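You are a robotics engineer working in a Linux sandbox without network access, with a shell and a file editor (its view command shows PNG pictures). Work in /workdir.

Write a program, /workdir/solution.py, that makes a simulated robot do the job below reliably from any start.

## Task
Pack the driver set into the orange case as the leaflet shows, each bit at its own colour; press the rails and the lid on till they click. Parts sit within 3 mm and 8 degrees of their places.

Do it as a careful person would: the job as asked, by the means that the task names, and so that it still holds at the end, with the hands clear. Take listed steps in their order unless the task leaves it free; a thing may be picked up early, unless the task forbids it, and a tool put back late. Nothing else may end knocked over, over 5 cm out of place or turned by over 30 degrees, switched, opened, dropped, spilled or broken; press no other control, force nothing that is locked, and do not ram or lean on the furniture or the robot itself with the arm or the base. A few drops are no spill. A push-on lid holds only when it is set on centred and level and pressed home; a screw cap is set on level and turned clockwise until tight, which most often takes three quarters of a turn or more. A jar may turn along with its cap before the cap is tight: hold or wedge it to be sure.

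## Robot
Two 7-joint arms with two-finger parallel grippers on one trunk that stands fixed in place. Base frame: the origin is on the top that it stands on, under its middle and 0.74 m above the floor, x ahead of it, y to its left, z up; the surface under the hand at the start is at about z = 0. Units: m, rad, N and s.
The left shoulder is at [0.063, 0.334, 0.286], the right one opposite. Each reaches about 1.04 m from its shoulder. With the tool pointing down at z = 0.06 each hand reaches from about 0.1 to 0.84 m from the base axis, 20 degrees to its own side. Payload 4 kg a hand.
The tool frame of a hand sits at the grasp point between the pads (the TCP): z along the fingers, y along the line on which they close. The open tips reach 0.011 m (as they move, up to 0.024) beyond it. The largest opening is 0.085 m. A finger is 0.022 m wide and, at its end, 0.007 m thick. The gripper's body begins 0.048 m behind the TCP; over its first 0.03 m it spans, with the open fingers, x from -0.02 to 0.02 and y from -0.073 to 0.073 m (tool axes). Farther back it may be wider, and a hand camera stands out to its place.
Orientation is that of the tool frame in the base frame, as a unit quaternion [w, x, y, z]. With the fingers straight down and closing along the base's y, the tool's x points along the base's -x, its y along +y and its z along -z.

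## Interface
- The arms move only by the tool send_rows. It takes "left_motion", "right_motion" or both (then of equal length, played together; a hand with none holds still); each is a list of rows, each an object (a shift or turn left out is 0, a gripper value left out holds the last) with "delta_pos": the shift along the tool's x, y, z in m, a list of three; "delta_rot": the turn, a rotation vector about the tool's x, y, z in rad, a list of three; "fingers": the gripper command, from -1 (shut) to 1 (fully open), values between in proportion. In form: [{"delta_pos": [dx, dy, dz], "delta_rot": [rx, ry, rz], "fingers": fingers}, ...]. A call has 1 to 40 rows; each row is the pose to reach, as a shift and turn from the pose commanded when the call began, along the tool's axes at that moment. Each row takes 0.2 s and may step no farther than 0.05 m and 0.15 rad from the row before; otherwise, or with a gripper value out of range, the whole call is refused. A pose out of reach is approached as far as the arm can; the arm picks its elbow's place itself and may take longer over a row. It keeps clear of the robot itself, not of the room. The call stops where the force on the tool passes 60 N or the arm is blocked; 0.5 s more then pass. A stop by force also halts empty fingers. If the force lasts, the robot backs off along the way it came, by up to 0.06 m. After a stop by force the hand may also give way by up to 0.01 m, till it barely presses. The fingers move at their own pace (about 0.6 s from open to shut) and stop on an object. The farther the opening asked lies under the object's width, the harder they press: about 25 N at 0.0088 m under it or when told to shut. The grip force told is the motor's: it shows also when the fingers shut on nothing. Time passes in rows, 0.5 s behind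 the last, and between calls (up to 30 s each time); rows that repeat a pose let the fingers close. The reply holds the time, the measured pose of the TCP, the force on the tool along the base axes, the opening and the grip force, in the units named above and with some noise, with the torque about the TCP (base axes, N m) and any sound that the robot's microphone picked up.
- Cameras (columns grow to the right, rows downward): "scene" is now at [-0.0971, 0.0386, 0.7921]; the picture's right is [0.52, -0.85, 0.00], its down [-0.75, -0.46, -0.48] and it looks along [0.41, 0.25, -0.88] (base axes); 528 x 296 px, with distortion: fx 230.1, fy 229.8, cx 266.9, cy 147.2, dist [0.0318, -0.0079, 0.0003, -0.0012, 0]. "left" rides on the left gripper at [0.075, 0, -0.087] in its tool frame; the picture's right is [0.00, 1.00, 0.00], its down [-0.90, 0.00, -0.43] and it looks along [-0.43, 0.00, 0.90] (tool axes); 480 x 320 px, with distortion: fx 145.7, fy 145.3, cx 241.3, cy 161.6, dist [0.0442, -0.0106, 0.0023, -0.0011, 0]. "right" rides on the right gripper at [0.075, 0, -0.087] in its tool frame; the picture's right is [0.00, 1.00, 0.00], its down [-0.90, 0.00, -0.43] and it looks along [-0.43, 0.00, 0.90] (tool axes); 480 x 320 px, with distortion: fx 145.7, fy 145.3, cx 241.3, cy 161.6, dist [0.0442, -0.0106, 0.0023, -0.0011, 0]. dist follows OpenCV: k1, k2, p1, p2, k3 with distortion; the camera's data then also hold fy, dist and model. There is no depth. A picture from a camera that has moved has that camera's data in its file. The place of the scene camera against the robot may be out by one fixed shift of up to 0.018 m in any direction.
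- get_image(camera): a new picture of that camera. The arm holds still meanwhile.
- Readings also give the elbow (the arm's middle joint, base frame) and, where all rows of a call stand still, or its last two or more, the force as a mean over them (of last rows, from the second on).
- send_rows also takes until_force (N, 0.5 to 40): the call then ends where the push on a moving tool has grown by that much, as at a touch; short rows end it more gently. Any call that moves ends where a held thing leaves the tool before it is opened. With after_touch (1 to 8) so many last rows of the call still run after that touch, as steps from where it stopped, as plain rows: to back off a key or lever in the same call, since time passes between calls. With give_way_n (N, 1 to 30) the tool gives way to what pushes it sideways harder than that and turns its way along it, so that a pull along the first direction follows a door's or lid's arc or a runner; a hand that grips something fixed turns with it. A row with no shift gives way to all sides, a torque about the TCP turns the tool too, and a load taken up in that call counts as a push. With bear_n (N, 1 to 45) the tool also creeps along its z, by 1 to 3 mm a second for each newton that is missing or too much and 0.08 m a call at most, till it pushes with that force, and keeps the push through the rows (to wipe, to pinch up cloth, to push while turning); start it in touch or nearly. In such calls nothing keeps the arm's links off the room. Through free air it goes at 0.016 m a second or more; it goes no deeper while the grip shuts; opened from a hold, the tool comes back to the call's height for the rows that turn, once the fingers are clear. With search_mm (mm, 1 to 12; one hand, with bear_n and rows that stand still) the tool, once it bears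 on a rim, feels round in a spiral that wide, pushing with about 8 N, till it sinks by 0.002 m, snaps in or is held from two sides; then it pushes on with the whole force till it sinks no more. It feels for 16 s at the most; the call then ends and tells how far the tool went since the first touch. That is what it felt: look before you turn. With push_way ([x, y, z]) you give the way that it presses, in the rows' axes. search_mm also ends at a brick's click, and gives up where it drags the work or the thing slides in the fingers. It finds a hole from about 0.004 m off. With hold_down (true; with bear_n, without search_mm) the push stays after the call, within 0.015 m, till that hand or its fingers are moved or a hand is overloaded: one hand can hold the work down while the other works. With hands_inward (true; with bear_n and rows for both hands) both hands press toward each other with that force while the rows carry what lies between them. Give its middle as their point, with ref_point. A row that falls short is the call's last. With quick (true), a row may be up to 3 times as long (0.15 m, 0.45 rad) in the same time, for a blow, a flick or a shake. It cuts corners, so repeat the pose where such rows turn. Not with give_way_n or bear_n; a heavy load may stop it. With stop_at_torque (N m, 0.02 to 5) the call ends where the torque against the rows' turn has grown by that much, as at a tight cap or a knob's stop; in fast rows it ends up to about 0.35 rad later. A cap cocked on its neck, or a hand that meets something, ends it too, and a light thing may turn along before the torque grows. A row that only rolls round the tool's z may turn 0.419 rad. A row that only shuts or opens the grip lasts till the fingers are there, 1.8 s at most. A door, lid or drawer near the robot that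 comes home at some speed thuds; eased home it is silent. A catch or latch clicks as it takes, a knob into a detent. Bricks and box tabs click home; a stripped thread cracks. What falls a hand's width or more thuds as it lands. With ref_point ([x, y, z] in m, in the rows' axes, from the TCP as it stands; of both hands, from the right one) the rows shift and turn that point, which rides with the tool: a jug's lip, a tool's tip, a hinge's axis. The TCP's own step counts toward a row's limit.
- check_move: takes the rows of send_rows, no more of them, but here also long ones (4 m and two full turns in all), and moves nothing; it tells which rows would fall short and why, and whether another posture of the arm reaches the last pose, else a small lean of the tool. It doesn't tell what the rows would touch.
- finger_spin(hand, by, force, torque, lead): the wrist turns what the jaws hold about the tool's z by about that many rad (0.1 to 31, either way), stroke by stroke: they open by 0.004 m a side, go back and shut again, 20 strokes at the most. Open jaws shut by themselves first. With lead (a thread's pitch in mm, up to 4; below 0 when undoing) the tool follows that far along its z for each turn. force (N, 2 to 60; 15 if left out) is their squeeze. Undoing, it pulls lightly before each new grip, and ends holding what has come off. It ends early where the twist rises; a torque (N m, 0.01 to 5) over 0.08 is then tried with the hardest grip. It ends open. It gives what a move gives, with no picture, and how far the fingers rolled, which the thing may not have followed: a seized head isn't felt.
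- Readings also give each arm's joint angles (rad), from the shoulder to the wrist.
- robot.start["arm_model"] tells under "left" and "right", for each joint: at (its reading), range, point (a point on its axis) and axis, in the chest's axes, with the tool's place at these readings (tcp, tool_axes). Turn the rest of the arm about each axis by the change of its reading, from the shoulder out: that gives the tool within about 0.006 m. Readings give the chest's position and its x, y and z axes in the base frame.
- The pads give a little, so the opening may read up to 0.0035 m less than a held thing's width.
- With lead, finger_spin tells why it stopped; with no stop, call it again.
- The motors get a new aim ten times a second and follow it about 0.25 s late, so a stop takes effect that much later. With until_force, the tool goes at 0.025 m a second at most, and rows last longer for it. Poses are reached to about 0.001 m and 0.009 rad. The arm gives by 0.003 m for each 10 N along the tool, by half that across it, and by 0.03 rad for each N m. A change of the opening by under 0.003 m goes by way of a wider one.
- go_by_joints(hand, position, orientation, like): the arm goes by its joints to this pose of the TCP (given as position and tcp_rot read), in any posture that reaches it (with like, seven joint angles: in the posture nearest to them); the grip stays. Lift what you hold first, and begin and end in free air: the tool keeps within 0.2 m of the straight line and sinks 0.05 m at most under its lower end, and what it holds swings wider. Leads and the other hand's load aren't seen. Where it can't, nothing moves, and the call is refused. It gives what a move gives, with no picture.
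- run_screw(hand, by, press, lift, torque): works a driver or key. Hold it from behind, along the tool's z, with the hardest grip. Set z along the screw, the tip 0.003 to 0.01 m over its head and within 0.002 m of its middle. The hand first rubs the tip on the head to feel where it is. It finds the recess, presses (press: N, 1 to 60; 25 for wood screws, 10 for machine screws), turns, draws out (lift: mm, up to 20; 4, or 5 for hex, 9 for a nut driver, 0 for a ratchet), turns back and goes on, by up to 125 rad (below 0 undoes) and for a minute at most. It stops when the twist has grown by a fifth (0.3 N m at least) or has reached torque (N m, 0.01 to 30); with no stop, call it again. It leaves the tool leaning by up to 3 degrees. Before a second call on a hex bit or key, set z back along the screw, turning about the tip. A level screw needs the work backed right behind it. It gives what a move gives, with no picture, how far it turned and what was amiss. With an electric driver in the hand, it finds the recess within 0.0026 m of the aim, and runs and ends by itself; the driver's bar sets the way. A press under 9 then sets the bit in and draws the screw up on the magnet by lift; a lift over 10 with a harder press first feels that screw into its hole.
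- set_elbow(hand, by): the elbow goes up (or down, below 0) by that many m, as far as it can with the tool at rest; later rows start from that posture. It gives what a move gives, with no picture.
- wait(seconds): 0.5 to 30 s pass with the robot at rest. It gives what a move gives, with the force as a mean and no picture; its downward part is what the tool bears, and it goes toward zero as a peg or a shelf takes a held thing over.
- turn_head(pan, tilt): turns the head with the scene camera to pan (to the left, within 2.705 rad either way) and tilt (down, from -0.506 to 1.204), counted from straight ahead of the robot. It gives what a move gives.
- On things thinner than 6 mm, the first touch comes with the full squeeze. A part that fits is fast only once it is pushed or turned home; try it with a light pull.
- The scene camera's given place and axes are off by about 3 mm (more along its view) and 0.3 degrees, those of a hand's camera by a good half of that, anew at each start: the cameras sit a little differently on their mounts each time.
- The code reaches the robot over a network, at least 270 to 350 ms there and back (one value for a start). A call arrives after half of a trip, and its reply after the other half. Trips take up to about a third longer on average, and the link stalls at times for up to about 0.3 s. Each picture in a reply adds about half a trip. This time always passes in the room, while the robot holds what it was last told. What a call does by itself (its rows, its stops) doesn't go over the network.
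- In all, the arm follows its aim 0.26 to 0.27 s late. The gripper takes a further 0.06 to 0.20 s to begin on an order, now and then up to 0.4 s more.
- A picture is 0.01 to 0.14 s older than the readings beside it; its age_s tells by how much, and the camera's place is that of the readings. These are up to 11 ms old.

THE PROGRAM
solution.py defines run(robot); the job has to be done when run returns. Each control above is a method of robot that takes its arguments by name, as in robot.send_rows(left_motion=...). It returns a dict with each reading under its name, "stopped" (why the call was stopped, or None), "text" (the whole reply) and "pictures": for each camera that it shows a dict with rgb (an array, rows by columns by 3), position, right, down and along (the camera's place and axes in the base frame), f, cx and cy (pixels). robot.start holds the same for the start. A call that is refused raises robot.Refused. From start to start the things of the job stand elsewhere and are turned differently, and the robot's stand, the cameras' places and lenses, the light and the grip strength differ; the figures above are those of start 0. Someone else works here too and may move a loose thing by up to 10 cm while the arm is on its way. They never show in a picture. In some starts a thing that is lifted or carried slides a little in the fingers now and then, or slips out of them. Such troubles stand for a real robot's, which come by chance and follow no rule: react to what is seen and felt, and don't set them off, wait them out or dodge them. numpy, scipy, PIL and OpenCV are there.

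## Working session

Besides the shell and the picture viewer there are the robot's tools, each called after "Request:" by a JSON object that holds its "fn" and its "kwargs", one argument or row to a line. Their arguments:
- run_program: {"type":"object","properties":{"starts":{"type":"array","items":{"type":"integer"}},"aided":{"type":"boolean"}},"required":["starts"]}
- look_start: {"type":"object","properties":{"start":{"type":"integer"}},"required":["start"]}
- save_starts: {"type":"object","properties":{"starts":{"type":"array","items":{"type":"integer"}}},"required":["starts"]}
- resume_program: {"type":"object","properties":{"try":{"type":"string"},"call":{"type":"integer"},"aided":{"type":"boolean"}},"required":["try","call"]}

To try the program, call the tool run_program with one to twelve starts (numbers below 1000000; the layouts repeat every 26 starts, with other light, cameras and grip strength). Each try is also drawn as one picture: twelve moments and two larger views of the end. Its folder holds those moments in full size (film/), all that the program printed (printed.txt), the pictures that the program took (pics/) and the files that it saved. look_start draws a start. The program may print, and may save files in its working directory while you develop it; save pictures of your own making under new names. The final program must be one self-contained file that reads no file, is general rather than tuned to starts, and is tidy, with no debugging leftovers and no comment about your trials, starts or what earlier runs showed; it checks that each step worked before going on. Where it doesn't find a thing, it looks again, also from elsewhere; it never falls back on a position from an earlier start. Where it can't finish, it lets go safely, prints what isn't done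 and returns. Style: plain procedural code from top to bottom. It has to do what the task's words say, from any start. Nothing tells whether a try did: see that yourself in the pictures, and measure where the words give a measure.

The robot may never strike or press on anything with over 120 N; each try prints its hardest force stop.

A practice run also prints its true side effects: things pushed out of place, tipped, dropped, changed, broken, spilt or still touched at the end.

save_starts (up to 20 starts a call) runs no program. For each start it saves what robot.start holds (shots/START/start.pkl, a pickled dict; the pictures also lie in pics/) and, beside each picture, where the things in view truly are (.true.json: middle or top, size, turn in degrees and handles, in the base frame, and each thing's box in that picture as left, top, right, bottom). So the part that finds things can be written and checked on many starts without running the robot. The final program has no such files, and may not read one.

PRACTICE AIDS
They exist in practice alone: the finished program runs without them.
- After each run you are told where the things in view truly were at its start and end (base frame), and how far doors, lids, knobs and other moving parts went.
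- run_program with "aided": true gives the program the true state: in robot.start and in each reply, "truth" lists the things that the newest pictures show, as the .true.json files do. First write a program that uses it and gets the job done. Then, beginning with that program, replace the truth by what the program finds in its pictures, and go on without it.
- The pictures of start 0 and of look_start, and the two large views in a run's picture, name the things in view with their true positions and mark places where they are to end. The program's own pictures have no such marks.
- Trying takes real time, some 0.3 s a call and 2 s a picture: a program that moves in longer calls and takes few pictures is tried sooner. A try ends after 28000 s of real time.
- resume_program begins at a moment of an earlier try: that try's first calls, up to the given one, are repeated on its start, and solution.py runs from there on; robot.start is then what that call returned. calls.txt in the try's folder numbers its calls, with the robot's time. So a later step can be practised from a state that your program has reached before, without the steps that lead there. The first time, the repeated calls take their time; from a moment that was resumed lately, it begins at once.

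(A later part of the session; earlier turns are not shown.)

```bash
cd /workdir && cat src/s4_find.py
```

```text
# ---------------------------------------------------------------- finding things

# A rest is how a part stands or lies, as turns from upright about x, then y, in degrees. A tipped rail stands on its
# square end, and an overturned ratchet lies with its head raised.
UPRIGHT, TIPPED, INVERTED, FACE_DOWN = (0, 0), (0, -90), (0, -180), (180, 4)
FALLEN_RESTS = {"lid": [], "driver": [], "extension": [TIPPED],
                "ratchet": [FACE_DOWN, (-90, 3), (90, 3), (-140, 4), (140, 4)],
                **dict.fromkeys(RAILS, [TIPPED, INVERTED, (-90, 0), (90, 0)]),
                **dict.fromkeys([*SOCKETS, *BIT_COLOURS], [TIPPED, INVERTED])}
# The match that a close look must reach for a thing to count as seen, fallen over and upright.
LEAST_MATCH_FALLEN = 0.29
LEAST_MATCH = {"case": 0.5, "lid": 0.33, "ratchet": 0.55, "driver": 0.42, "extension": 0.55, **dict.fromkeys(RAILS, 0.4),
               **dict.fromkeys(SOCKETS, 0.5), **dict.fromkeys(BIT_COLOURS, 0.25)}
# The colour that tells a part from the bench, where it is not steel's.
TINTS = {"lid": BLACK, "ratchet": RED, "driver": TEAL, **dict.fromkeys(RAILS, BLACK), **BIT_COLOURS}


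def is_round(name):
    return name in SOCKETS or name in BIT_COLOURS or name == "extension"


def is_on_its_side(name, rest):
    """Whether a round part lies or leans, so that its yaw matters."""
    return is_round(name) and rest not in (UPRIGHT, INVERTED)


def is_overturned_ratchet(name, rest):
    return name == "ratchet" and abs(rest[0]) > 45


@functools.cache
def rest_frame(name, rest):
    """The shift and the axes that take the upright shape to this way of resting."""
    axes = Rotation.from_euler("xy", rest, degrees=True).as_matrix()
    corners, body = corners_of(SHAPES[name]) @ axes.T, corners_of(SHAPES[name][:4]) @ axes.T
    middle = (body.min(0) + body.max(0)) / 2
    return -np.r_[middle[:2], corners[:, 2].min()] * (rest != UPRIGHT), axes


def shape_of(name, rest=None):
    rest = rest or known["rests"][name]
    shift, axes = rest_frame(name, rest)
    solids = LYING_SHAPES[name] if is_on_its_side(name, rest) or is_overturned_ratchet(name, rest) else SHAPES[name]
    return [(colour, *[c @ axes.T + shift for c in corners]) for colour, *corners in solids]


def place_of(name, case):
    """The pose of a part that is packed into a case at that pose."""
    holder, x, y, z, _ = PLACES[name]
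    base = case if holder == "case" else place_of(holder, case)
    return np.r_[to_world(base, np.array([x, y, z]) / 1000), base[3]]


def case_with(parts):
    """The case with these parts in their places; of the clear lid only the handle shows."""
    return SHAPES["case"] + [(colour, corners + place_of(name, np.zeros(4))[:3]) for name in PLACES if name in parts
                             for colour, corners in SHAPES[name][-1 if name == "lid" else 0:]]


def remember(name, pose, rest=UPRIGHT):
    known["poses"][name], known["rests"][name] = pose, rest
    known["clutter"] = [box for box in known["clutter"] if distances(stacked([box]), pose[None, :3] + 0.005 * UP) > 0]
    if name == "case":
        for part in known["packed"]:
            remember(part, place_of(part, pose))


def survey(low, high):
    """Views from above that cover an area of the bench."""
    xs, ys = (np.linspace(a, b, 1 + round((b - a) / 0.19)) for a, b in zip(low, high))
    points = to_world(known["bench"], [(x, y, 0) for row, y in enumerate(ys) for x in xs[::1 if row % 2 else -1]])
    views = [look_at(point, 0.28) for point in points[distances(stacked(known["fixed"]), points) > 0]]
    return [view for view in views if view]


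def close_look(name, pose, yaw=None):
    height, distance = (0.07, 0.21) if name in ("lid", "case") else (0.025, 0.165)
    return look_at(pose[:3] + height * UP, distance, yaw=yaw)


def steepest(views, point, count):
    """The views that show a point most nearly from above."""
    showing = [view for view in views if project(view, point)[1]]
    return sorted(showing, key=lambda view: np.hypot(*(view["eye"] - point)[:2]) / view["eye"][2])[:count]


def open_plane(low, high, level, *but):
    """A raster round an area of the bench, and which of its cells lie in that area with no known thing on them."""
    corners = to_world(known["bench"], list(itertools.product(*zip(low, high), [0])))
    plane = raster(corners.min(0), corners.max(0), level, 0.002)
    coarse = plane[::3, ::3] * (1, 1, 0) + 0.01 * UP
    boxes, within = stacked(known["fixed"] + thing_boxes(*but)), to_local(known["bench"], coarse)[..., :2]
    free = (np.array([distances(boxes, row) for row in coarse]) > 0.002) & ((within > low) & (within < high)).all(-1)
    return plane, np.kron(free, np.ones((3, 3)))[:plane.shape[0], :plane.shape[1]] > 0


def guesses(name, views, low, high, count):
    """The open places where the views show something most like the upright thing, as (score, pose), best first."""
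    if not views:
        return []
    solids = case_with(known["packed"]) if name == "case" else SHAPES[name]
    marks, ground = (solids[1:3], solids[0][0]) if name == "lid" else (solids, WOOD)
    plane, free = open_plane(low, high, corners_of(marks)[:, 2].mean(), name, *known["packed"])
    yaws = [0] if is_round(name) else np.linspace(0, np.pi if name == "lid" else 2 * np.pi, 48, endpoint=False)
    scores, turns = likeness_map(views, marks, plane, yaws, ground)
    scores = scores * free
    found = []
    while len(found) < count and scores.max() > 0.15:
        cell = np.unravel_index(scores.argmax(), scores.shape)
        near, pose = steepest(views, plane[cell], 3), np.r_[plane[cell][:2], 0, turns[cell]]
        if near:
            pose, score = fit(near, solids, pose, reaches=(3, 1, 1))
            found.append((score, pose))
        scores[np.linalg.norm(plane - plane[cell], axis=-1) < 0.022] = 0
    return sorted(found, key=lambda guess: -guess[0])


def oddities(views, low, high, levels, count):
    """Poses of the open places where something small stands out most, best first."""
    plane, free = open_plane(low, high, 0)
    scores = oddity_map(views, plane, levels) * cv2.erode(np.uint8(free), np.ones((5, 5)))
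    found = []
    while len(found) < count and scores.max() > 0.6:
        spot = plane[np.unravel_index(scores.argmax(), scores.shape)]
        found.append(np.r_[spot, 0])
        scores[np.linalg.norm(plane - spot, axis=-1) < 0.025] = 0
    return found


def shaft_contrast(view, pose):
    """How clearly a shaft shows in front of the driver's handle."""
    strip = to_world(pose, raster((0.026, -0.008), (0.058, 0.0085), 0.011, 0.001))
    return abs(np.median(np.diff(features(sample(view, strip)[0]), axis=0), axis=1)).sum()


def supports(name, spot, within):
    """What a part may rest on within this distance of a spot, as (height, colour), the bench first."""
    found = [(0.0, WOOD)]
    for holder in ("block", "case", *RAILS, "lid"):
        if holder != name and holder in known["poses"]:
            box = box_around(known["poses"][holder], corners_of(SHAPES[holder][:3]))
            if distances(stacked([box]), np.r_[spot[:2], box[0][2]][None]) < within:
                found.append((box[0][2] + box[2][2], WOOD if holder in ("block", "lid") else FOAM))
    return found


def is_near_case(spots, within):
    return (abs(to_local(known["poses"]["case"], spots[..., :3])[..., :2]) < CASE_HALVES + within).all(-1)


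def has_its_marks(name, views, pose, rest):
    """Whether a bit or the ratchet has its own hue, and the ratchet shows its dark ring only when face up."""
    foot, axes = part_frame(name, pose, rest)

    def colour_round(x, diameter, z):
        ring = foot + prism(disc(x, diameter), z) @ axes.T
        return np.median(features(sample((steepest(views, ring.mean(0), 1) or views)[0], ring[None])[0][0]), 0)

    def is_hue(wanted, seen):
        hue = complex(*seen[1:])
        errors = {colour: abs(np.angle(hue / complex(*features(rgb)[1:]))) for colour, rgb in BIT_COLOURS.items()}
        return errors[wanted] < min(errors.values()) + 0.15 and abs(hue) > 0.12

    if name == "ratchet":
        top = 0 if is_overturned_ratchet(name, rest) else 16
        ringed = colour_round(-50, 21, top)[0] - colour_round(-50, 13, top)[0] > 0.12
        return is_hue("red", colour_round(10, 6, 8)) and rest[0] != (FACE_DOWN if ringed else UPRIGHT)[0]
    return name not in BIT_COLOURS or is_hue(name, colour_round(0, 9.4, 27))


def least_match(name, rest, views):
    """The match that a thing must reach to count as seen; views from the sides match less well."""
    if rest == UPRIGHT and len(views) == 1:
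        return LEAST_MATCH[name]
    return max(LEAST_MATCH_FALLEN, 0.65 * LEAST_MATCH[name] * (rest == UPRIGHT))


def measure(name, views, pose, rest=UPRIGHT):
    """The thing's pose in close views, and by how much its match there exceeds the least one asked.

    One view leaves the height as given.
    """
    solids = case_with(known["packed"]) if name == "case" else shape_of(name, rest)
    lying = is_on_its_side(name, rest)
    views = [matte(view) if lying else view for view in views]
    free = [0, 1] + [2] * (len(views) > 1) + [3] * (lying or not is_round(name))
    ground = [colour for level, colour in supports(name, pose, 0) if level < max(pose[2], 0) + 0.013][-1]
    pose, score = fit(views, solids, pose, free, ground)
    if name == "driver":
        reverse = np.r_[to_world(pose, (-0.042, 0, 0)), pose[3] + np.pi]
        if shaft_contrast(views[0], reverse) > shaft_contrast(views[0], pose):
            pose, score = fit(views, solids, reverse, free, ground)
    return pose, score - least_match(name, rest, views) * (1 if ground == WOOD else 0.75)


def shows_packed(name, view):
    """Over 0 if the view shows the part in its place, under 0 if it shows the place empty."""
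    others = [part for part in known["packed"] if part != name]
    corners = corners_of(SHAPES[name]) + place_of(name, np.zeros(4))[:3]
    return preference(view, known["poses"]["case"], corners, case_with(others + [name]), case_with(others))


def inspect(name):
    """Look closely at a thing where it was last seen; tells whether it is still there."""
    pose, rest = known["poses"][name], known["rests"][name]
    view = close_look(name, pose)
    if view is None:
        return False
    pose, margin = measure(name, [view], pose, rest)
    there = margin > 0 and has_its_marks(name, [view], pose, rest)
    if there:
        remember(name, pose, rest)
    return there


def find_upright(names, views, low, high):
    """Find one thing, or several sockets, by close looks at the places that the views make likeliest."""
    ranked = sorted((guess for name in names for guess in guesses(name, views, low, high, 4 + len(names))),
                    key=lambda guess: -guess[0])
    spots = [pose for score, pose in ranked if score > 0.5 * LEAST_MATCH[names[0]]]
    if is_round(names[0]):
        odd = oddities(views, low, high, (0.008, 0.028, 0.05), 10)
        spots = spots + odd if names[0] in SOCKETS else odd + spots
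    table, visited = [], []
    for spot in spots:
        if len(table) < len(names) and all(np.hypot(*(spot - other)[:2]) > 0.015 for other in visited):
            visited.append(spot)
            view = close_look(names[0], spot)
            row = [measure(name, [view], spot) for name in names if view]
            if any(margin > 0 for _, margin in row):
                table.append(row)
    if table:
        for row, column in zip(*linear_sum_assignment([[-margin for _, margin in row] for row in table])):
            remember(names[column], table[row][column][0])


def find_block(views, colours):
    """Find the row of collars of these colours, and with it the block; each collar is told by its colour."""
    plane, free = open_plane(*BENCH, 0.03, "block", *colours)
    picture = mosaic(views, plane)[0]
    around = cv2.medianBlur(np.uint8(np.clip(picture, 0, 255)), 15)
    tints = (features(cv2.GaussianBlur(picture, (0, 0), 1.2)) - features(around)) * (0.5, 1, 1) * free[..., None]
    wanted = features([BIT_COLOURS[colour] for colour in colours]) * (0.5, 1, 1)
    wanted /= np.linalg.norm(wanted, axis=1, keepdims=True)
    fits = np.float32(tints @ wanted.T / np.sqrt((tints ** 2).sum(-1, keepdims=True) + 0.1 ** 2))
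    padded = np.pad(np.maximum(fits, 0) ** 4, ((50, 50), (50, 50), (0, 0)))
    holes = np.c_[(np.arange(8) - 3.5) * 0.026, np.zeros(8), np.full(8, 0.008)]
    best = (0,)
    for yaw in np.arange(0, np.pi, 0.025):
        shifts = np.int32(np.round(holes @ about_z(yaw).T / 0.002)) + 50
        layers = [padded[row:row + len(fits), column:column + fits.shape[1]] for column, row, _ in shifts]
        scores = functools.reduce(np.maximum, layers) @ np.full(len(colours), 1 / len(colours), np.float32)
        cell = np.unravel_index(scores.argmax(), scores.shape)
        if scores[cell] > best[0]:
            best = scores[cell], np.r_[plane[cell][:2], 0, yaw], np.array([layer[cell] for layer in layers])
    if best[0] < 0.4:
        return
    _, block, table = best
    remember("block", block)
    for hole, colour in zip(*linear_sum_assignment(table, maximize=True)):
        remember(colours[colour], np.r_[to_world(block, holes[hole]), block[3]])


def find_clutter(views):
    """Boxes round the things on the bench that are no part of the job."""
    plane, free = open_plane(*BENCH, 0)
    plane, free = plane[::2, ::2], cv2.erode(np.uint8(free), np.ones((11, 11)))[::2, ::2]
    heights = np.zeros(free.shape)
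    for level in np.arange(0.01, 0.16, 0.01):
        votes, count = 0, 0.01
        for view in views:
            colours, shown = sample(view, plane + level * UP)
            light, red, yellow = np.moveaxis(features(colours), -1, 0)
            shown &= np.linalg.norm((view["eye"] - plane)[..., :2], axis=-1) < 0.5
            shaded_wood = (light < -0.1) & (0.08 * yellow < red) & (red < 0.4 * yellow)
            odd = ((light < -0.35) | (np.hypot(red, yellow) > 0.17)) & ~shaded_wood
            votes, count = votes + (shown & odd), count + shown
        heights[(votes / count > 0.7) & (count > 2) & (heights > level - 0.025)] = level
    solid = cv2.morphologyEx(np.uint8(heights > 0), cv2.MORPH_CLOSE, np.ones((3, 3)))
    number, labels = cv2.connectedComponents(cv2.morphologyEx(solid * free, cv2.MORPH_OPEN, np.ones((3, 3))))
    boxes = []
    for cells in (labels == label for label in range(1, number)):
        if cells.sum() > 25:
            boxes.append(box_around(np.zeros(4), np.r_[plane[cells], plane[cells] + heights[cells, None] * UP]))
    return boxes


def calibrate(hand, surveyed):
    """Find how the hand's camera sits on its mount, from views of the case from all sides."""
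    case = known["poses"]["case"]
    views = [remount(view, known["mounts"][hand]) for view in steepest(surveyed, case[:3], 3) if view["camera"] == hand]
    for quarter, distance in enumerate((0.17, 0.26, 0.17, 0.26)):
        aside = to_world(case, (0.06 * (quarter % 2), 0, 0.02))
        views.append(look_at(aside, distance, hand, case[3] + quarter * np.pi / 2, slant=0.15))
    views = [view for view in views if view and view["camera"] == hand]
    if len(views) < 3:
        return False
    mount, case = fit_mount(views, SHAPES["case"], case)
    if min(match_edges(remount(view, mount), SHAPES["case"], case, 1)["alike"].mean() for view in views) < 0.4:
        return False
    known["mounts"][hand] = known["mounts"][hand] + mount
    remember("case", case)
    return True


def clear_the_view(heading):
    """Swing the arms aside. One that has the wall on its side is drawn in instead and stays out of use."""
    for hand, shoulder in SHOULDERS.items():
        glide(hand, np.r_[reading(hand, "position")[:2], 0.38], opening=LOOKING_GAP, step=0.04)
        if heading[3] * np.sign(shoulder[1]) > 0.3:
            reach = (reading(hand, "position") - shoulder)[:2]
            glide(hand, np.r_[shoulder[:2] + 0.3 * reach / np.linalg.norm(reach), 0.38])
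            known["arms"].remove(hand)
    known["fixed"] = robot_boxes()
    for hand in SHOULDERS:
        park(hand)


def map_room(views, heading, leaflets):
    wall = find_wall(views, heading, leaflets)
    known["fixed"] = robot_boxes() + room_boxes(leaflets, wall)
    return wall


def look_round(heading, pan):
    """Map the room from the head's camera and find where along the wall the case stands; gives the leaflets."""
    views = []
    for side in (-1, 1):
        note(known["robot"].turn_head(pan=side * pan, tilt=1.0))
        views.append(snap("scene"))
    leaflets = find_leaflets(views, heading)
    wall = known["bench"] = map_room(views, heading, leaflets)
    for _, case in guesses("case", views, (-0.7, -1.1), (-0.1, 1.1), 4)[:1]:
        known["bench"] = np.r_[to_world(wall, to_local(wall, case[:3]) * (0, 1, 0)), wall[3]]
    return leaflets


def explore():
    """Map the room, calibrate the hands' cameras and find the things; tells whether the work can begin."""
    heading = find_heading(snap("scene"))
    clear_the_view(heading)
    for pan in (0.3, 0.5, 0.7):
        leaflets = look_round(heading, pan)
        known["clutter"] = [box_around(known["bench"], np.c_[BENCH, (0, TALLEST)])]
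        views = survey(*SURVEYED)
        for name in ("case", "lid"):
            for _, pose in guesses(name, views, *BENCH, 4)[:1]:
                remember(name, pose)
        known["clutter"] = find_clutter(views)
        if "case" in known["poses"] and all(calibrate(hand, views) for hand in known["arms"]):
            break
    else:
        return False
    known["fixed"] = robot_boxes()
    views = [remount({**view, "range": clear_range(view, LOOKING_GAP)}, known["mounts"][view["camera"]]) for view in views]
    map_room(views, heading, [refine_leaflet(views, pose) for pose in leaflets])
    views = known["surveyed"] = [{**view, "range": clear_range(view, LOOKING_GAP)} for view in views]
    for name in ("lid", *RAILS, "ratchet", "driver"):
        for _, pose in guesses(name, views, *BENCH, 4)[:1]:
            remember(name, pose)
    find_block(views, list(BIT_COLOURS))
    known["clutter"] = find_clutter(views)
    find_upright(list(SOCKETS), views, *BENCH)
    find_upright(["extension"], views, *BENCH)
    known["clutter"] = find_clutter(views)
    locate("lid")
    return True


def search_upright(name, last):
    """Find a thing that somebody has moved: round its last pose, else anywhere on the bench."""
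    near = [] if last is None else [np.clip(to_local(known["bench"], last[:3])[:2] + [[-0.09], [0.09]], *SURVEYED)]
    for low, high in near + [SURVEYED]:
        views = survey(low, high)
        low, high = np.clip([low - 0.2, high + 0.2], *BENCH)
        if views and name in BIT_COLOURS:
            find_block(views, [colour for colour in BIT_COLOURS if colour not in known["packed"]])
            if name in known["poses"] and not inspect(name):
                del known["poses"][name]
        elif views:
            find_upright([name], views, low, high)
        if name in known["poses"]:
            return True
    return False


def rough_poses(name, rest, view, spot, level, ground):
    """Where near a spot, on a support of this height and colour, the view looks most like the part."""
    solids, lying = shape_of(name, rest), is_on_its_side(name, rest)
    size = np.linalg.norm(corners_of(solids)[:, :2], axis=1).max()
    marks, ground = (solids[1:3], solids[0][0]) if name == "lid" else (solids, ground)
    plane = raster(spot[:2] - 2 * size - 0.02, spot[:2] + 2 * size + 0.02, corners_of(marks)[:, 2].mean(), 0.002)
    view = {**(matte(view) if lying else view), "eye": view["eye"] - level * UP}
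    pointed = lying or not is_round(name)
    scores, turns = likeness_map([view], marks, plane, np.arange(40 if pointed else 1) * np.pi / 20, ground)
    scores += np.linalg.norm(plane[..., :2] - spot[:2], axis=-1) < size + 0.01
    poses = []
    for _ in range(3 if pointed else 1):
        cell = np.unravel_index(scores.argmax(), scores.shape)
        poses += turns_of(np.r_[plane[cell][:2], level, turns[cell]], 2 if pointed else 1)
        scores[np.linalg.norm(plane - plane[cell], axis=-1) < 0.4 * size] = -1
    return poses


def settle(name, pose, rest):
    """The pose let down onto its support or into a hole there, and how far its height was from that."""
    top = supports(name, pose, 0)[-1][0]
    depth = PLACES[name][4] / 1000 if top > 0.019 else 0.01
    level = min([top] if rest == TIPPED else [top, max(top - depth, 0)], key=lambda z: abs(z - pose[2]))
    gap = abs(level - pose[2])
    return np.r_[pose[:2], level if gap < 0.004 else max(pose[2], 0), pose[3]], gap


def likeliest_rest(name, views, spot):
    """How a part that has fallen near a spot lies there, as (margin, pose, rest); the first view is from above."""
    rests = [UPRIGHT] + FALLEN_RESTS[name]
    others = [pose for other, pose in known["poses"].items() if other != name and is_round(other) == is_round(name)]
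    options = [(-1.0, None, None)]
    for rest, (level, ground) in itertools.product(rests, supports(name, spot, 0.015 if is_round(name) else 0.05)):
        last = [known["poses"][name]] if name in known["poses"] and rest == known["rests"][name] else []
        for start in last + rough_poses(name, rest, views[0], spot, level, ground):
            pose, margin = measure(name, views, start, rest)
            pose, gap = settle(name, pose, rest)
            alone = all(np.linalg.norm((pose - other)[:3]) > 0.008 for other in others)
            if alone and has_its_marks(name, views, pose, rest):
                options.append((margin - 10 * min(gap, 0.006), pose, rest))
    return max(options, key=lambda option: option[0] + least_match(name, option[2], views))


def examine(name, spot):
    """Look at a spot from above and from four sides for a part that may rest there in any way."""
    for _ in range(2):
        view = close_look(name, np.r_[spot[:2], supports(name, spot, 0)[-1][0]])
        margin, pose, _ = likeliest_rest(name, [view], spot) if view else (-1, None, None)
        if margin < -0.13:
            return False
        if np.hypot(*(pose[:2] - spot[:2])) < 0.03:
            break
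        spot = pose
    views, heading = [view], np.arctan2(*view["axes"][0, 1::-1])
    for side, turn in ((0, 1), (2, 1), (1, 0), (3, 0)):
        aside = to_world(np.r_[pose[:3], heading + side * np.pi / 2], (0.085, 0, 0))
        views.append(close_look(name, aside, heading + turn * np.pi / 2))
    margin, pose, rest = likeliest_rest(name, [view for view in views if view], pose)
    found = margin > -0.1 * (name in known["unfound"])  # a part not found before may lie aslant and match less well
    if found:
        remember(name, pose, rest)
    return found


def newcomers(name, before, after):
    """Spots where something of the part's colour has turned up between two views from one place, plainest first."""
    plane = raster(after["eye"][:2] - 0.25, after["eye"][:2] + 0.25, 0.015, 0.002)
    (old, shown), (new, also) = sample(before, plane), sample(after, plane)
    shown = cv2.erode(np.uint8(shown & also), np.ones((5, 5))) > 0
    old *= np.median(new[shown], 0) / np.median(old[shown], 0)
    old, new = (features(cv2.GaussianBlur(rgb, (0, 0), 0.8)) for rgb in (old, new))
    change = np.linalg.norm(new - np.clip(new, cv2.erode(old, None), cv2.dilate(old, None)), axis=-1)
    tints, wanted = new * (0.3, 1, 1), features(TINTS.get(name, STEEL)) * (0.3, 1, 1)
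    strength = np.linalg.norm(tints, axis=-1) + 1e-6
    alike = np.maximum(tints @ wanted / strength / np.linalg.norm(wanted), 0)
    if known["case_view"] and before is not known["case_view"]:
        shown &= ~is_near_case(plane, 0.004)
    scores = cv2.GaussianBlur(np.float32(np.clip(strength * alike ** 2 - 0.05, 0, change) * shown), (0, 0), 2.5)
    spots = []
    while len(spots) < 6 and scores.max() > 0.035:
        spots.append(plane[np.unravel_index(scores.argmax(), scores.shape)])
        scores[np.linalg.norm(plane - spots[-1], axis=-1) < 0.035] = 0
    return spots


def search_fallen(name, point):
    """Find a fallen part by what has changed since earlier views, beginning with those nearest to a point."""
    earlier, examined = filter(None, [known["case_view"], *known["surveyed"]]), []
    for before in sorted(earlier, key=lambda view: np.hypot(*(view["eye"] - point)[:2])):
        hand = before["camera"]
        if travel(hand, *before["tool"]) and glide(hand, opening=LOOKING_GAP):
            for spot in newcomers(name, before, snap(hand)):
                if all(np.linalg.norm(spot - other) > 0.012 for other in examined):
                    examined.append(spot)
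                    if examine(name, spot):
                        return True
    return False


def locate(name):
    """Make sure where a thing is and how it rests: where it was last seen, else wherever it has got to."""
    last, fell_at = known["poses"].get(name), known["strayed"].get(name)
    if last is not None and (inspect(name) if fell_at is None else examine(name, last)):
        return True
    known["poses"].pop(name, None)
    if fell_at is not None:
        return search_fallen(name, fell_at) or search_upright(name, last)
    return search_upright(name, last) or name in PLACES and last is not None and search_fallen(name, last[:3])
```

```bash
cd /workdir && cat src/s5_plan.py
```

```text
# ---------------------------------------------------------------- planning a grip

# part: (its width in the fingers, height of the fingertips over its foot, places along it to hold it, best first)
GRIPS = {"long rail": (0.02, 0.0115, (0, -0.02, 0.02, -0.036, 0.036, -0.046)),
         "short rail": (0.02, 0.0115, (0, -0.016, 0.016, -0.026, 0.024)),
         "ratchet": (0.0135, 0.006, (0, 0.02, -0.02, 0.04, 0.054, -0.05)),
         "driver": (0.025, 0.0045, (-0.012, -0.03, 0.005, -0.045)),
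         "extension": (0.013, 0.013, (0, -0.006, 0.006)), "lid": (0.016, 0.074, (0,)),
         **{name: (outer / 1000, 0.012 if outer < 22 else 0.015, (0, -0.006, 0.006))
            for name, (_, outer) in SOCKETS.items()},
         **dict.fromkeys(BIT_COLOURS, (0.012, 0.014, (0, -0.006, 0.006)))}
RATCHET_HEAD = 0.0245  # its width
PITCHES = (0, 0.15, -0.15, 0.3, -0.3, 0.45, -0.45, 0.6, -0.6, 0.78, -0.78, 0.96, -0.96)
WIDE, NARROW = 0.012, 0.0045  # how much wider than a part the fingers open
HANDOVER_GAP = 0.034  # their opening where the two hands meet


def compose(outer, inner):
    """Frames are (position, axes)."""
    return outer[0] + outer[1] @ inner[0], outer[1] @ inner[1]


def invert(frame):
    return -frame[0] @ frame[1], frame[1].T


def part_frame(name, pose, rest):
    return compose((pose[:3], about_z(pose[3])), rest_frame(name, rest))


def grip_frame(name, rest, sink, rise, aside, yaw, pitch, floor=0.0):
    """The tool in the part's own frame, with the fingertips' lowest corner up to `sink` under the spot they hold.

    They keep above `floor`, the height over the part's foot of the rim of a hole that it sits in.
    """
    resting, axes = rest_frame(name, rest), tool_axes(yaw, pitch)
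    spot = (resting[0] + resting[1] @ (0, 0, GRIPS[name][1] + 0.008)) * (np.cos(yaw) ** 2, 0, 1)
    corner, middle = np.array([0.011 * np.sign(pitch), 0, TCP_TO_TIP]), np.array([0, 0, TCP_TO_TIP - 0.008])
    share = min(1, min(sink, spot[2] - 0.0015) / (axes[2] @ (middle - corner)))
    position = spot + about_z(yaw % np.pi) @ (aside, 0, rise) - axes @ (corner + share * (middle - corner))
    position[2] = max(position[2], floor + 0.0015 - axes[2] @ corner)
    return compose(invert(resting), (position, axes))


def grips_for(name, purpose):
    """The ways to hold a part as it rests, for packing, turning or moving it, as (awkwardness, pitch, grip)."""
    pose, rest = known["poses"][name], known["rests"][name]
    sink = 0.016 if purpose != "packing" and pose[2] == 0 else 0.008
    rises, asides, quarters, floor = (0,), GRIPS[name][2][:1], (0, 2), 0
    if purpose == "moving":
        rises, asides, quarters = (0, 0.003, 0.008), GRIPS[name][2], range(0, 4, 1 if rest == TIPPED else 2)
        floor = supports(name, pose, 0)[-1][0] - pose[2]
    return [(400 * rise + 25 * abs(aside - asides[0]) + quarter % 2, pitch,
             grip_frame(name, rest, sink, rise, aside, quarter * np.pi / 2, pitch, floor))
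            for rise, pitch, aside, quarter in itertools.product(rises, PITCHES, asides, quarters)
            if rise < 0.005 or quarter % 2]


def width_in(name, grip):
    """A part's width between the fingers: its length if they hold it by its ends."""
    if name == "ratchet" and (grip[0] + TCP_TO_TIP * grip[1][:, 2])[0] < -0.038:
        return RATCHET_HEAD
    by_its_ends = abs(grip[1][2, 1]) > 0.5 or is_overturned_ratchet(name, known["rests"][name])  # which may lie on an edge
    return corners_of(SHAPES[name][:4])[:, 2].max() if by_its_ends else GRIPS[name][0]


def filling(name):
    """Points that fill the box round a part."""
    corners = corners_of(SHAPES[name])
    lines = [np.linspace(low, high, 2 + int((high - low) / 0.03)) for low, high in zip(corners.min(0), corners.max(0))]
    return np.array(list(itertools.product(*lines)))


def load_balls(name, grip):
    """A held part as balls in the tool frame."""
    points = (filling(name) - grip[0]) @ grip[1]
    return np.c_[points, np.zeros(len(points))]


def turns_of(pose, count):
    return [pose + (0, 0, 0, 2 * np.pi * step / count) for step in range(count)]


def station(name, hand, grip, pose, rest, spare, beside, boxes):
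    """How the hand holds a part at that pose, clear of what is beside it, and hovers above it; None if it cannot."""
    position, axes = compose(part_frame(name, pose, rest), grip)
    joints = joints_for(hand, position, axes) if axes[2, 2] < -0.5 else None
    if joints is None:
        return None
    opening = width_in(name, grip) + spare
    balls, load = hand_balls(opening), load_balls(name, grip)
    points = position + load[:, :3] @ axes.T
    loaded = np.vstack([balls, load[distances(beside, points) > 0.002]])
    embraced = points[:, 2].max() - position[2] - TCP_TO_TIP * axes[2, 2]
    room, hovers = clearance(beside, position, axes, balls), []
    for lift in (0.04, 0.06, 0.08, 0.1):
        hover = position + lift * UP
        if room < 0 or joints_for(hand, hover, axes) is None or clearance(beside, hover, axes, balls) < 0:
            break
        hovers.append((min(clearance(boxes, hover, axes, loaded), lift - embraced + 0.01, 0.024) - 0.05 * lift, lift))
    if not hovers:
        return None
    room = min(room, max(hovers)[0], forearm_room(hand, joints, boxes) - 0.005)
    if room < 0:
        return None
    failures = sum(hand == arm and np.linalg.norm(position - point) < 0.03 and np.trace(axes.T @ frame) > 2.8
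                   for arm, point, frame in known["failures"])
    cost = 2 * np.arccos(min(-axes[2, 2], 1)) + 60 * max(0.015 - room, 0) + 150 * max(spare - WIDE, 0) + failures
    return {"pose": pose, "rest": rest, "position": position, "axes": axes, "joints": joints, "opening": opening,
            "hover": position + max(hovers)[1] * UP, "cost": cost}


def approaches(name, pose, purpose, beside):
    """The poses and rests by which the fingers may close on a part, each with how much wider they have to open.

    A long part that they cannot reach squarely is taken leaning, or askew so that they turn it as they close.
    """
    rest = known["rests"][name]
    if is_round(name) and not is_on_its_side(name, rest):
        return [(at, rest, 0) for at in turns_of(pose, 24)]
    ways = [(pose, rest, 0)]
    if purpose == "moving":
        ways += [(pose, (lean, 0), 0) for lean in (-23, 23) if rest == UPRIGHT and name != "lid"]
        ways += [(pose + (0, 0, 0, turn), rest, 0.05 * abs(turn)) for turn in (-0.35, 0.35, -0.7, 0.7)
                 if distances(beside, to_world(pose + (0, 0, 0, turn), corners_of(shape_of(name)))).min() > 0.002]
    return ways


def plan_move(name, pose, purpose, goals, goal_rest, beside_goal):
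    """The cheapest hand and grip that take a part to one of the goals, as (hand, grip, source, target), or None."""
    boxes, grips = obstacles(name), grips_for(name, purpose)
    beside = obstacles(name, "block", "case") if pose[2] > 0.005 else boxes
    ways = approaches(name, pose, purpose, beside)
    best, least = None, np.inf
    for spare, (awkward, pitch, grip), hand in itertools.product((WIDE, NARROW), grips, known["arms"]):
        awkward += 2 * (spare == NARROW)
        if awkward + 2 * abs(pitch) >= least:
            continue
        sources = [station(name, hand, grip, at, rest, spare + wider, beside, boxes) for at, rest, wider in ways]
        targets = [station(name, hand, grip, at, goal_rest, NARROW, beside_goal, boxes) for at in goals if any(sources)]
        for source, target in itertools.product(filter(None, sources), filter(None, targets)):
            cost = awkward + source["cost"] + target["cost"] + effort(hand, source["joints"])
            cost += 0.05 * abs(source["joints"] - target["joints"]).max()
            if cost < least:
                best, least = (hand, grip, source, target), cost
    return best


def plan_packing(name):
    """A plan that takes a part straight to its place, or None.

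    A long part that is off the bench may lie askew, and a slanted grip will do only where the place asks for it.
    """
    pose, beside, boxes = known["poses"][name], obstacles(name, "case", *known["packed"]), obstacles(name)
    if known["rests"][name] != UPRIGHT or pose[2] > 0 and not is_round(name):
        return None
    goals = turns_of(place_of(name, known["poses"]["case"]), 2 if is_round(name) or name == "lid" else 1)
    plan = plan_move(name, pose, "packing", goals, UPRIGHT, beside)
    slant = plan and np.arccos(min(-plan[3]["axes"][2, 2], 1))
    steeper = (station(name, hand, grip, goal, UPRIGHT, NARROW, beside, boxes) for goal in goals
               for hand in known["arms"] for _, pitch, grip in grips_for(name, "packing") if abs(pitch) < slant - 0.1)
    return None if plan and slant > 0.35 and any(steeper) else plan


def free_places(name, hands):
    """Poses at which the bench has most room for a part, well within reach of one of these hands."""
    spots = to_world(known["bench"], raster(*SPARE, 0.01, 0.02).reshape(-1, 3))
    reach = np.min([np.linalg.norm((spots - SHOULDERS[hand])[:, :2], axis=1) for hand in hands], 0)
    spots = spots[(reach < 0.62) & (spots[:, 0] > 0.24)]
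    boxes, points = obstacles(name), filling(name)
    room = np.minimum(distances(boxes, spots), np.linalg.norm(points[:, :2], axis=1).max() + 0.06)
    merit = room - 0.03 * np.linalg.norm(spots - (0.35, 0, 0), axis=1)
    places = []
    while len(places) < 48 and merit.max() > 0:
        spot = spots[merit.argmax()]
        places += [pose for pose in turns_of(np.r_[spot[:2], 0, 0], 12)
                   if distances(boxes, to_world(pose, points)).min() > 0.015]
        merit[np.linalg.norm(spots - spot, axis=1) < 0.1] = 0
    return places


def plan_staging(name):
    """A plan that sets a part down in a free place: a quarter turn nearer to upright, or where it can be turned."""
    pose, rest = known["poses"][name], known["rests"][name]
    boxes, goals = obstacles(name), free_places(name, known["arms"])
    steady = rest[0], min([UPRIGHT] + FALLEN_RESTS[name], key=lambda other: abs(np.subtract(other, rest)).sum())[1]
    if rest not in FALLEN_RESTS[name] or pose[2] > 0 or name == "ratchet":
        return plan_move(name, pose, "moving", goals, steady, boxes)
    turning = "turning", goals, UPRIGHT if rest == TIPPED else TIPPED, boxes
    return plan_move(name, pose, *turning) or plan_move(
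        name, pose, "moving", [goal for goal in goals if plan_move(name, goal, *turning)], rest, boxes)


def drawn_back(position, axes):
    return position - 0.07 * axes[:, 2], axes


def plan_handover(name, giver, grip):
    """How the other hand takes a held part over in the air to lay it down upright, or None.

    Gives both tools' poses at their meeting, the new grip and its station at a free place.
    """
    taker, boxes, balls = other_hand(giver), obstacles(name), hand_balls(HANDOVER_GAP)
    places = free_places(name, [taker])
    for ahead, aside, yaw, roll, heading in itertools.product(
            (0.36, 0.28), GRIPS[name][2][3::-1], (0, np.pi), np.arange(8) * np.pi / 4, (0, np.pi)):
        part = np.array([ahead, 0, 0.24]), Rotation.from_euler("xz", (roll, heading)).as_matrix()
        new_grip = grip_frame(name, UPRIGHT, 0.008, -0.003, aside, yaw, 0)
        meeting = {giver: compose(part, grip), taker: compose(part, new_grip)}
        if all(joints_for(hand, *pose) is not None and clearance(boxes, *pose, balls) > 0.02
               for hand in meeting for pose in (meeting[hand], drawn_back(*meeting[hand]))):
            apart = clearance(stacked(ball_boxes(*meeting[giver], balls)), *meeting[taker], balls) > 0.005
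            stops = [station(name, taker, new_grip, goal, UPRIGHT, NARROW, boxes, boxes)
                     for goal in places if apart]
            if any(stops):
                return meeting, new_grip, min(filter(None, stops), key=lambda stop: stop["cost"])
    return None
```

```bash
cd /workdir && cat src/s6_job.py
```

```text
# ---------------------------------------------------------------- handling a part

SEATED = 0.6  # a part is in once it has sunk by this share of its pocket's depth
BEVEL = 0.0014  # how far a part sinks beside a pocket that it only just misses
LONGEST_SLIDE = 0.016  # a part that has slid farther down in the fingers is taken up anew
TRIES = 12  # at one part, before the others have their turn


def holds(hand):
    """Whether the part is still in the fingers; if not, it is to be sought along the way that the hand came."""
    name = known["held"]
    if name and reading(hand, "gripper_width") < 0.004:
        print(f"The {name} has slipped out of the fingers.")
        known.update(held=None, load=np.zeros((0, 4)))
        known["strayed"][name] = (2 * reading(hand, "position") + known["poses"][name][:3]) / 3
        glide(hand, reading(hand, "position") + 0.03 * UP, opening=LOOKING_GAP)
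    return known["held"] is not None


def let_go(hand, stop):
    glide(hand, opening=stop["opening"])
    known.update(held=None, load=np.zeros((0, 4)))
    glide(hand, np.r_[known["aims"][hand][0][:2], stop["hover"][2]], step=0.01)


def give_up_on(hand, stop):
    known["failures"].append((hand, stop["position"], stop["axes"]))


def mistaken_socket(name, width):
    """If the socket in the fingers has the width of another loose one, swap their names and tell so."""
    for other in SOCKETS if name in SOCKETS and name not in known["strayed"] else ():
        if other != name and abs(width - GRIPS[other][0]) < 0.001 and other not in known["packed"]:
            there = known["poses"].get(other), known["rests"].get(other)
            remember(other, known["poses"].pop(name), known["rests"][name])
            if there[0] is not None:
                remember(name, *there)
            return True
    return False


def still_there(name, view):
    """Check, if the view shows it, that nobody has moved a part. A place doubted once and seen again is trusted."""
    pose = known["poses"][name]
    if not project(view, pose[:3])[1] or view["eye"][2] < 1.5 * corners_of(shape_of(name))[:, 2].max():
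        return True
    seen, margin = measure(name, [view], pose, known["rests"][name])
    if margin > -0.4 * LEAST_MATCH[name] and np.hypot(*(seen - pose)[:2]) < 0.005:
        return True
    doubted, known["doubted"] = known["doubted"], pose
    return doubted is not None and np.hypot(*(doubted - pose)[:2]) < 0.003


def pick(name, hand, grip, source):
    """Take a part up; gives the tool's frame in the part as it came about, or None."""
    if not travel(hand, source["hover"], source["axes"]):
        return give_up_on(hand, source)
    glide(hand, opening=source["opening"])
    if not still_there(name, snap(hand)):
        return None
    glide(hand, source["position"], step=0.005, until_force=4)
    if np.linalg.norm(reading(hand, "position") - source["position"]) > 0.003:
        glide(hand, source["hover"])
        return give_up_on(hand, source)
    glide(hand, opening=0)
    felt = reading(hand, "gripper_width")
    if mistaken_socket(name, felt) or abs(felt - width_in(name, grip)) > 0.0035:
        let_go(hand, source)
        return give_up_on(hand, source)
    miss = (reading(hand, "position") - source["position"]) @ source["axes"]
    grip = compose(grip, (miss * (1, 0, 1), np.eye(3)))
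    known.update(held=name, load=load_balls(name, grip))
    glide(hand, source["hover"], step=0.01)
    known["caught"].discard(name)
    return grip


def lower(hand, position, axes=None):
    """Go down until something is touched, at most to just under the position; gives the position reached."""
    glide(hand, position - 0.003 * UP, axes, step=0.002, until_force=3)
    return reading(hand, "position")


def likeliest_pocket(seat, axes, touches):
    """Where the pocket is, given these touches on its rim: the nearer they were, the deeper into its bevel."""
    shifts = raster((-0.005, -0.005), (0.0051, 0.0051), 0, 0.0002)
    belief = (1 + ((shifts @ axes / (0.001, 0.0007, 0.001)) ** 2).sum(-1)) ** -2
    top = max(touch[2] for touch in touches)
    for touch in touches:
        gap = np.linalg.norm((seat + shifts - touch)[..., :2], axis=-1)
        surprise = (min(top - touch[2], BEVEL) - np.clip(0.0021 - gap, 0, BEVEL)) / 0.0004
        belief *= (1 - 0.95 / (1 + (gap / 0.0006) ** 4)) * (0.1 + np.exp(-surprise ** 2 / 2))
    return seat + shifts.reshape(-1, 3)[cv2.GaussianBlur(belief, (0, 0), 2.5).argmax()]


def feel_into_pocket(name, hand, seat, axes, depth):
    """Lower the held part into its pocket; where it meets the rim, try where the pocket is likeliest now.

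    A part that has slid down in the fingers also stops early; a touch beside the pocket now and then tells that.
    """
    inward = -np.sign(PLACES[name][2] or 1) * about_z(known["poses"]["case"][3])[:, 1]
    aim, rim, touches = seat, seat[2] + depth, []
    for _ in range(32):
        touch = lower(hand, aim)
        if not holds(hand) or touch[2] > seat[2] + depth + LONGEST_SLIDE:
            break
        if touch[2] < rim - SEATED * depth or name in known["caught"]:
            return True
        if touch[2] > rim + 0.0018:
            rim, touches = touch[2], []
        touches.append(touch)
        if len(touches) % 8 == 1:
            aim, clear = seat + max(0.006, 0.3 * GRIPS[name][0]) * inward, touch[2] + depth + 0.002
        else:
            aim, clear = likeliest_pocket(seat, axes, touches), rim
        if touch[2] < clear - 0.002:
            glide(hand, np.r_[touch[:2], clear], step=0.005)
        glide(hand, np.r_[aim[:2], clear + 0.005], step=0.004)
    return False


def press_home(name, hand):
    """Press harder and harder until the catch holds; tells whether it does."""
    for force in CATCHES[name]:
        glide(hand, hold=6, bear_n=force, push_way=list(-known["aims"][hand][1][2]))
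        if name in known["caught"]:
            return True
    return False


def press_rail(name):
    """Press a rail that has sprung loose back in with the shut fingertips; tells whether it has clicked."""
    beside, boxes = obstacles("case", *known["packed"]), obstacles(name)
    options = [(hand, station(name, hand, grip, known["poses"][name], UPRIGHT, NARROW, beside, boxes))
               for hand in known["arms"] for _, _, grip in grips_for(name, "packing")]
    for hand, stop in sorted((option for option in options if option[1]), key=lambda option: option[1]["cost"]):
        if travel(hand, stop["hover"], stop["axes"]):
            glide(hand, opening=0)
            lower(hand, stop["position"])
            press_home(name, hand)
            glide(hand, stop["hover"], step=0.01)
            break
    return name in known["caught"]


def track_case(view):
    """Follow the small shifts of the case; tells whether it is still about there, as far as the view shows it."""
    pose, margin = measure("case", [view], known["poses"]["case"])
    if margin > -0.15:
        remember("case", pose)
    return margin > -0.15 or match_edges(view, case_with(known["packed"]), known["poses"]["case"], 1)["share"] < 0.22


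def count_as_packed(name):
    known["packed"].append(name)
    known["strayed"].pop(name, None)
    remember("case", known["poses"]["case"])


def count_as_loose(name):
    print(f"The {name} has to be packed again.")
    known["packed"].remove(name)
    known["strayed"][name] = known["poses"][name][:3]


def insert(name, hand, grip, target):
    """Put the held part, which hovers over its place, into the case; if that fails it is lifted again."""
    turn = target["pose"][3] - known["poses"]["case"][3]
    if not track_case(snap(hand)):
        return
    seat, axes = compose(part_frame(name, place_of(name, known["poses"]["case"]) + (0, 0, 0, turn), UPRIGHT), grip)
    glide(hand, np.r_[seat[:2], target["hover"][2] - 0.005], axes)
    depth = PLACES[name][4] / 1000
    short = max(depth - GRIPS[name][1], 0)  # by this much the fingertips meet the foam before the part is down
    done = holds(hand) and feel_into_pocket(name, hand, seat + short * UP, axes, depth - short)
    if done and (name not in CATCHES or press_home(name, hand)):
        let_go(hand, target)
        count_as_packed(name)
    elif holds(hand):
        glide(hand, np.r_[known["aims"][hand][0][:2], target["hover"][2]], step=0.01)


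def set_down(name, hand, grip, stop):
    """Stand the held part, which hovers over a free place, on what is under it."""
    position, axes = compose(part_frame(name, stop["pose"], stop["rest"]), grip)
    lower(hand, position - 0.005 * UP, axes)
    if holds(hand):
        remember(name, stop["pose"], stop["rest"])
        known["strayed"][name] = stop["pose"][:3]
        let_go(hand, stop)


def carry(hand, stop):
    arrived = holds(hand) and travel(hand, stop["hover"], stop["axes"])
    return holds(hand) and arrived


def hand_over(name, giver, meeting):
    """Pass the held part to the other hand; tells whether that has it. The empty hand gets out of the way."""
    taker, balls = other_hand(giver), np.vstack([hand_balls(HANDOVER_GAP), known["load"]])
    glide(taker, opening=HANDOVER_GAP)
    if not (holds(giver) and travel(giver, *meeting[giver]) and holds(giver)
            and route(taker, *drawn_back(*meeting[taker]), ball_boxes(*meeting[giver], balls))):
        return False
    glide(taker, meeting[taker][0], step=0.005, until_force=4)
    glide(taker, opening=0)
    taken = abs(reading(taker, "gripper_width") - GRIPS[name][0]) < 0.005
    empty = giver if taken else taker
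    glide(empty, opening=HANDOVER_GAP)
    glide(empty, *drawn_back(*meeting[empty]), step=0.01)
    park(empty, ball_boxes(*meeting[other_hand(empty)], balls))
    return taken


def make_room_for(name):
    """A packed part that hems a fallen one in and a plan to take it out again, or None for both."""
    gaps = {part: distances(stacked(boxes_of(part)), known["poses"][name][None, :3])[0]
            for part in known["packed"] if part not in CATCHES}
    for part in sorted(gaps, key=gaps.get):
        plan = gaps[part] < 0.025 and plan_staging(part)
        if plan:
            count_as_loose(part)
            return part, plan
    return None, None


def try_packing(name):
    """One try at a part: into its place if it can be held for that, else to a spot where it can.

    Tells whether there was a way to try.
    """
    direct = plan_packing(name)
    plan = direct or plan_staging(name)
    if not plan:
        name, plan = make_room_for(name)
    if not plan:
        return False
    hand, grip, source, target = plan
    grip = pick(name, hand, grip, source)
    overturned = is_overturned_ratchet(name, source["rest"])
    handover = grip and overturned and len(known["arms"]) == 2 and plan_handover(name, hand, grip)
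    if handover and hand_over(name, hand, handover[0]):
        hand, (_, grip, target), source = other_hand(hand), handover, handover[2]
        known["load"] = load_balls(name, grip)
    if grip and carry(hand, target):
        (insert if direct else set_down)(name, hand, grip, target)
    if holds(hand):
        give_up_on(hand, target)
        if carry(hand, source):
            set_down(name, hand, grip, source)
        elif holds(hand):
            here = reading(hand, "position")
            known["strayed"][name] = lower(hand, here * (1, 1, 0))
            let_go(hand, {**source, "hover": here})
        locate("case")
    return True


# ---------------------------------------------------------------- the job


def has_fallen_home(name):
    """Whether a part has come to rest in its own place. The lid has to be caught there; a rail is pressed later."""
    offset = known["poses"][name] - place_of(name, known["poses"]["case"])
    turn = 0 if is_round(name) else wrap(2 * offset[3]) / 2 if name == "lid" else wrap(offset[3])
    there = known["rests"][name] == UPRIGHT and np.linalg.norm(offset[:3]) < 0.002 and abs(turn) < 0.05
    return there and (name != "lid" or name in known["caught"])


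def missing_parts():
    """The packed parts that three views of the case in a row miss in their places."""
    glide(known["hand"], opening=LOOKING_GAP)
    missing = list(known["packed"])
    for aside in (0, 0.06, -0.06):
        view = close_look("case", to_world(known["poses"]["case"], (0, aside, 0)))
        if view and aside == 0:
            known["case_view"] = view
        if not view or not track_case(view):
            return []
        missing = [name for name in missing if shows_packed(name, view) < 0.03]
        if not missing:
            break
    return missing


def review():
    """Check what has been packed: by sight while the case is open, and the catches by what was heard."""
    if "lid" in known["packed"]:
        if "lid" not in known["caught"]:
            count_as_loose("lid")
        return
    for name in missing_parts():
        count_as_loose(name)
    for name, (_, colours) in RAILS.items():
        sprung = name in known["packed"] and name not in known["caught"]
        if sprung and not press_rail(name) and not set(colours) & set(known["packed"]):
            count_as_loose(name)


def pack(name):
    """Find a part and try to pack it; tells whether there was a way to try."""
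    if not locate(name):
        known["unfound"].append(name)
        return False
    if has_fallen_home(name):
        count_as_packed(name)
    elif not try_packing(name):
        return False
    if name in known["packed"]:
        review()
    return True


def is_due(name):
    needed = PLACES if name == "lid" else [PLACES[name][0]]
    return name not in known["packed"] and all(part in (*known["packed"], "case", name) for part in needed)


def pack_all():
    tries = dict.fromkeys(PLACES, 0)
    while "lid" not in known["packed"] and known["bumps"] < MOST_BUMPS:
        due = [name for name in PLACES if is_due(name) and tries[name] < 2 * TRIES]
        if not due or not ("case" in known["poses"] or locate("case")):
            break
        in_the_way = [name for name in due if name in known["poses"] and is_near_case(known["poses"][name], 0)]
        name = min(due, key=lambda part: (tries[part] // TRIES, part not in in_the_way))
        tries[name] += 1 if pack(name) else TRIES // 2


def run(robot):
    known.update(robot=robot, readings=dict(robot.start), arms=list(SHOULDERS), hand="left", held=None, bumps=0,
                 load=np.zeros((0, 4)), clutter=[], poses={}, rests={}, packed=[], strayed={}, failures=[],
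                 caught=set(), doubted=None, case_view=None, hues={}, unfound=[],
                 mounts={hand: np.zeros(6) for hand in SHOULDERS}, biases={hand: [] for hand in SHOULDERS})
    known["aims"] = {hand: tool_pose(hand) for hand in SHOULDERS}
    if explore():
        pack_all()
    for hand in SHOULDERS:
        park(hand)
    left = [name for name in PLACES if name not in (known["caught"] if name in CATCHES else known["packed"])]
    print("Not done: " + ", ".join(left) + "." if left else "The set is packed and the lid is on.")
```

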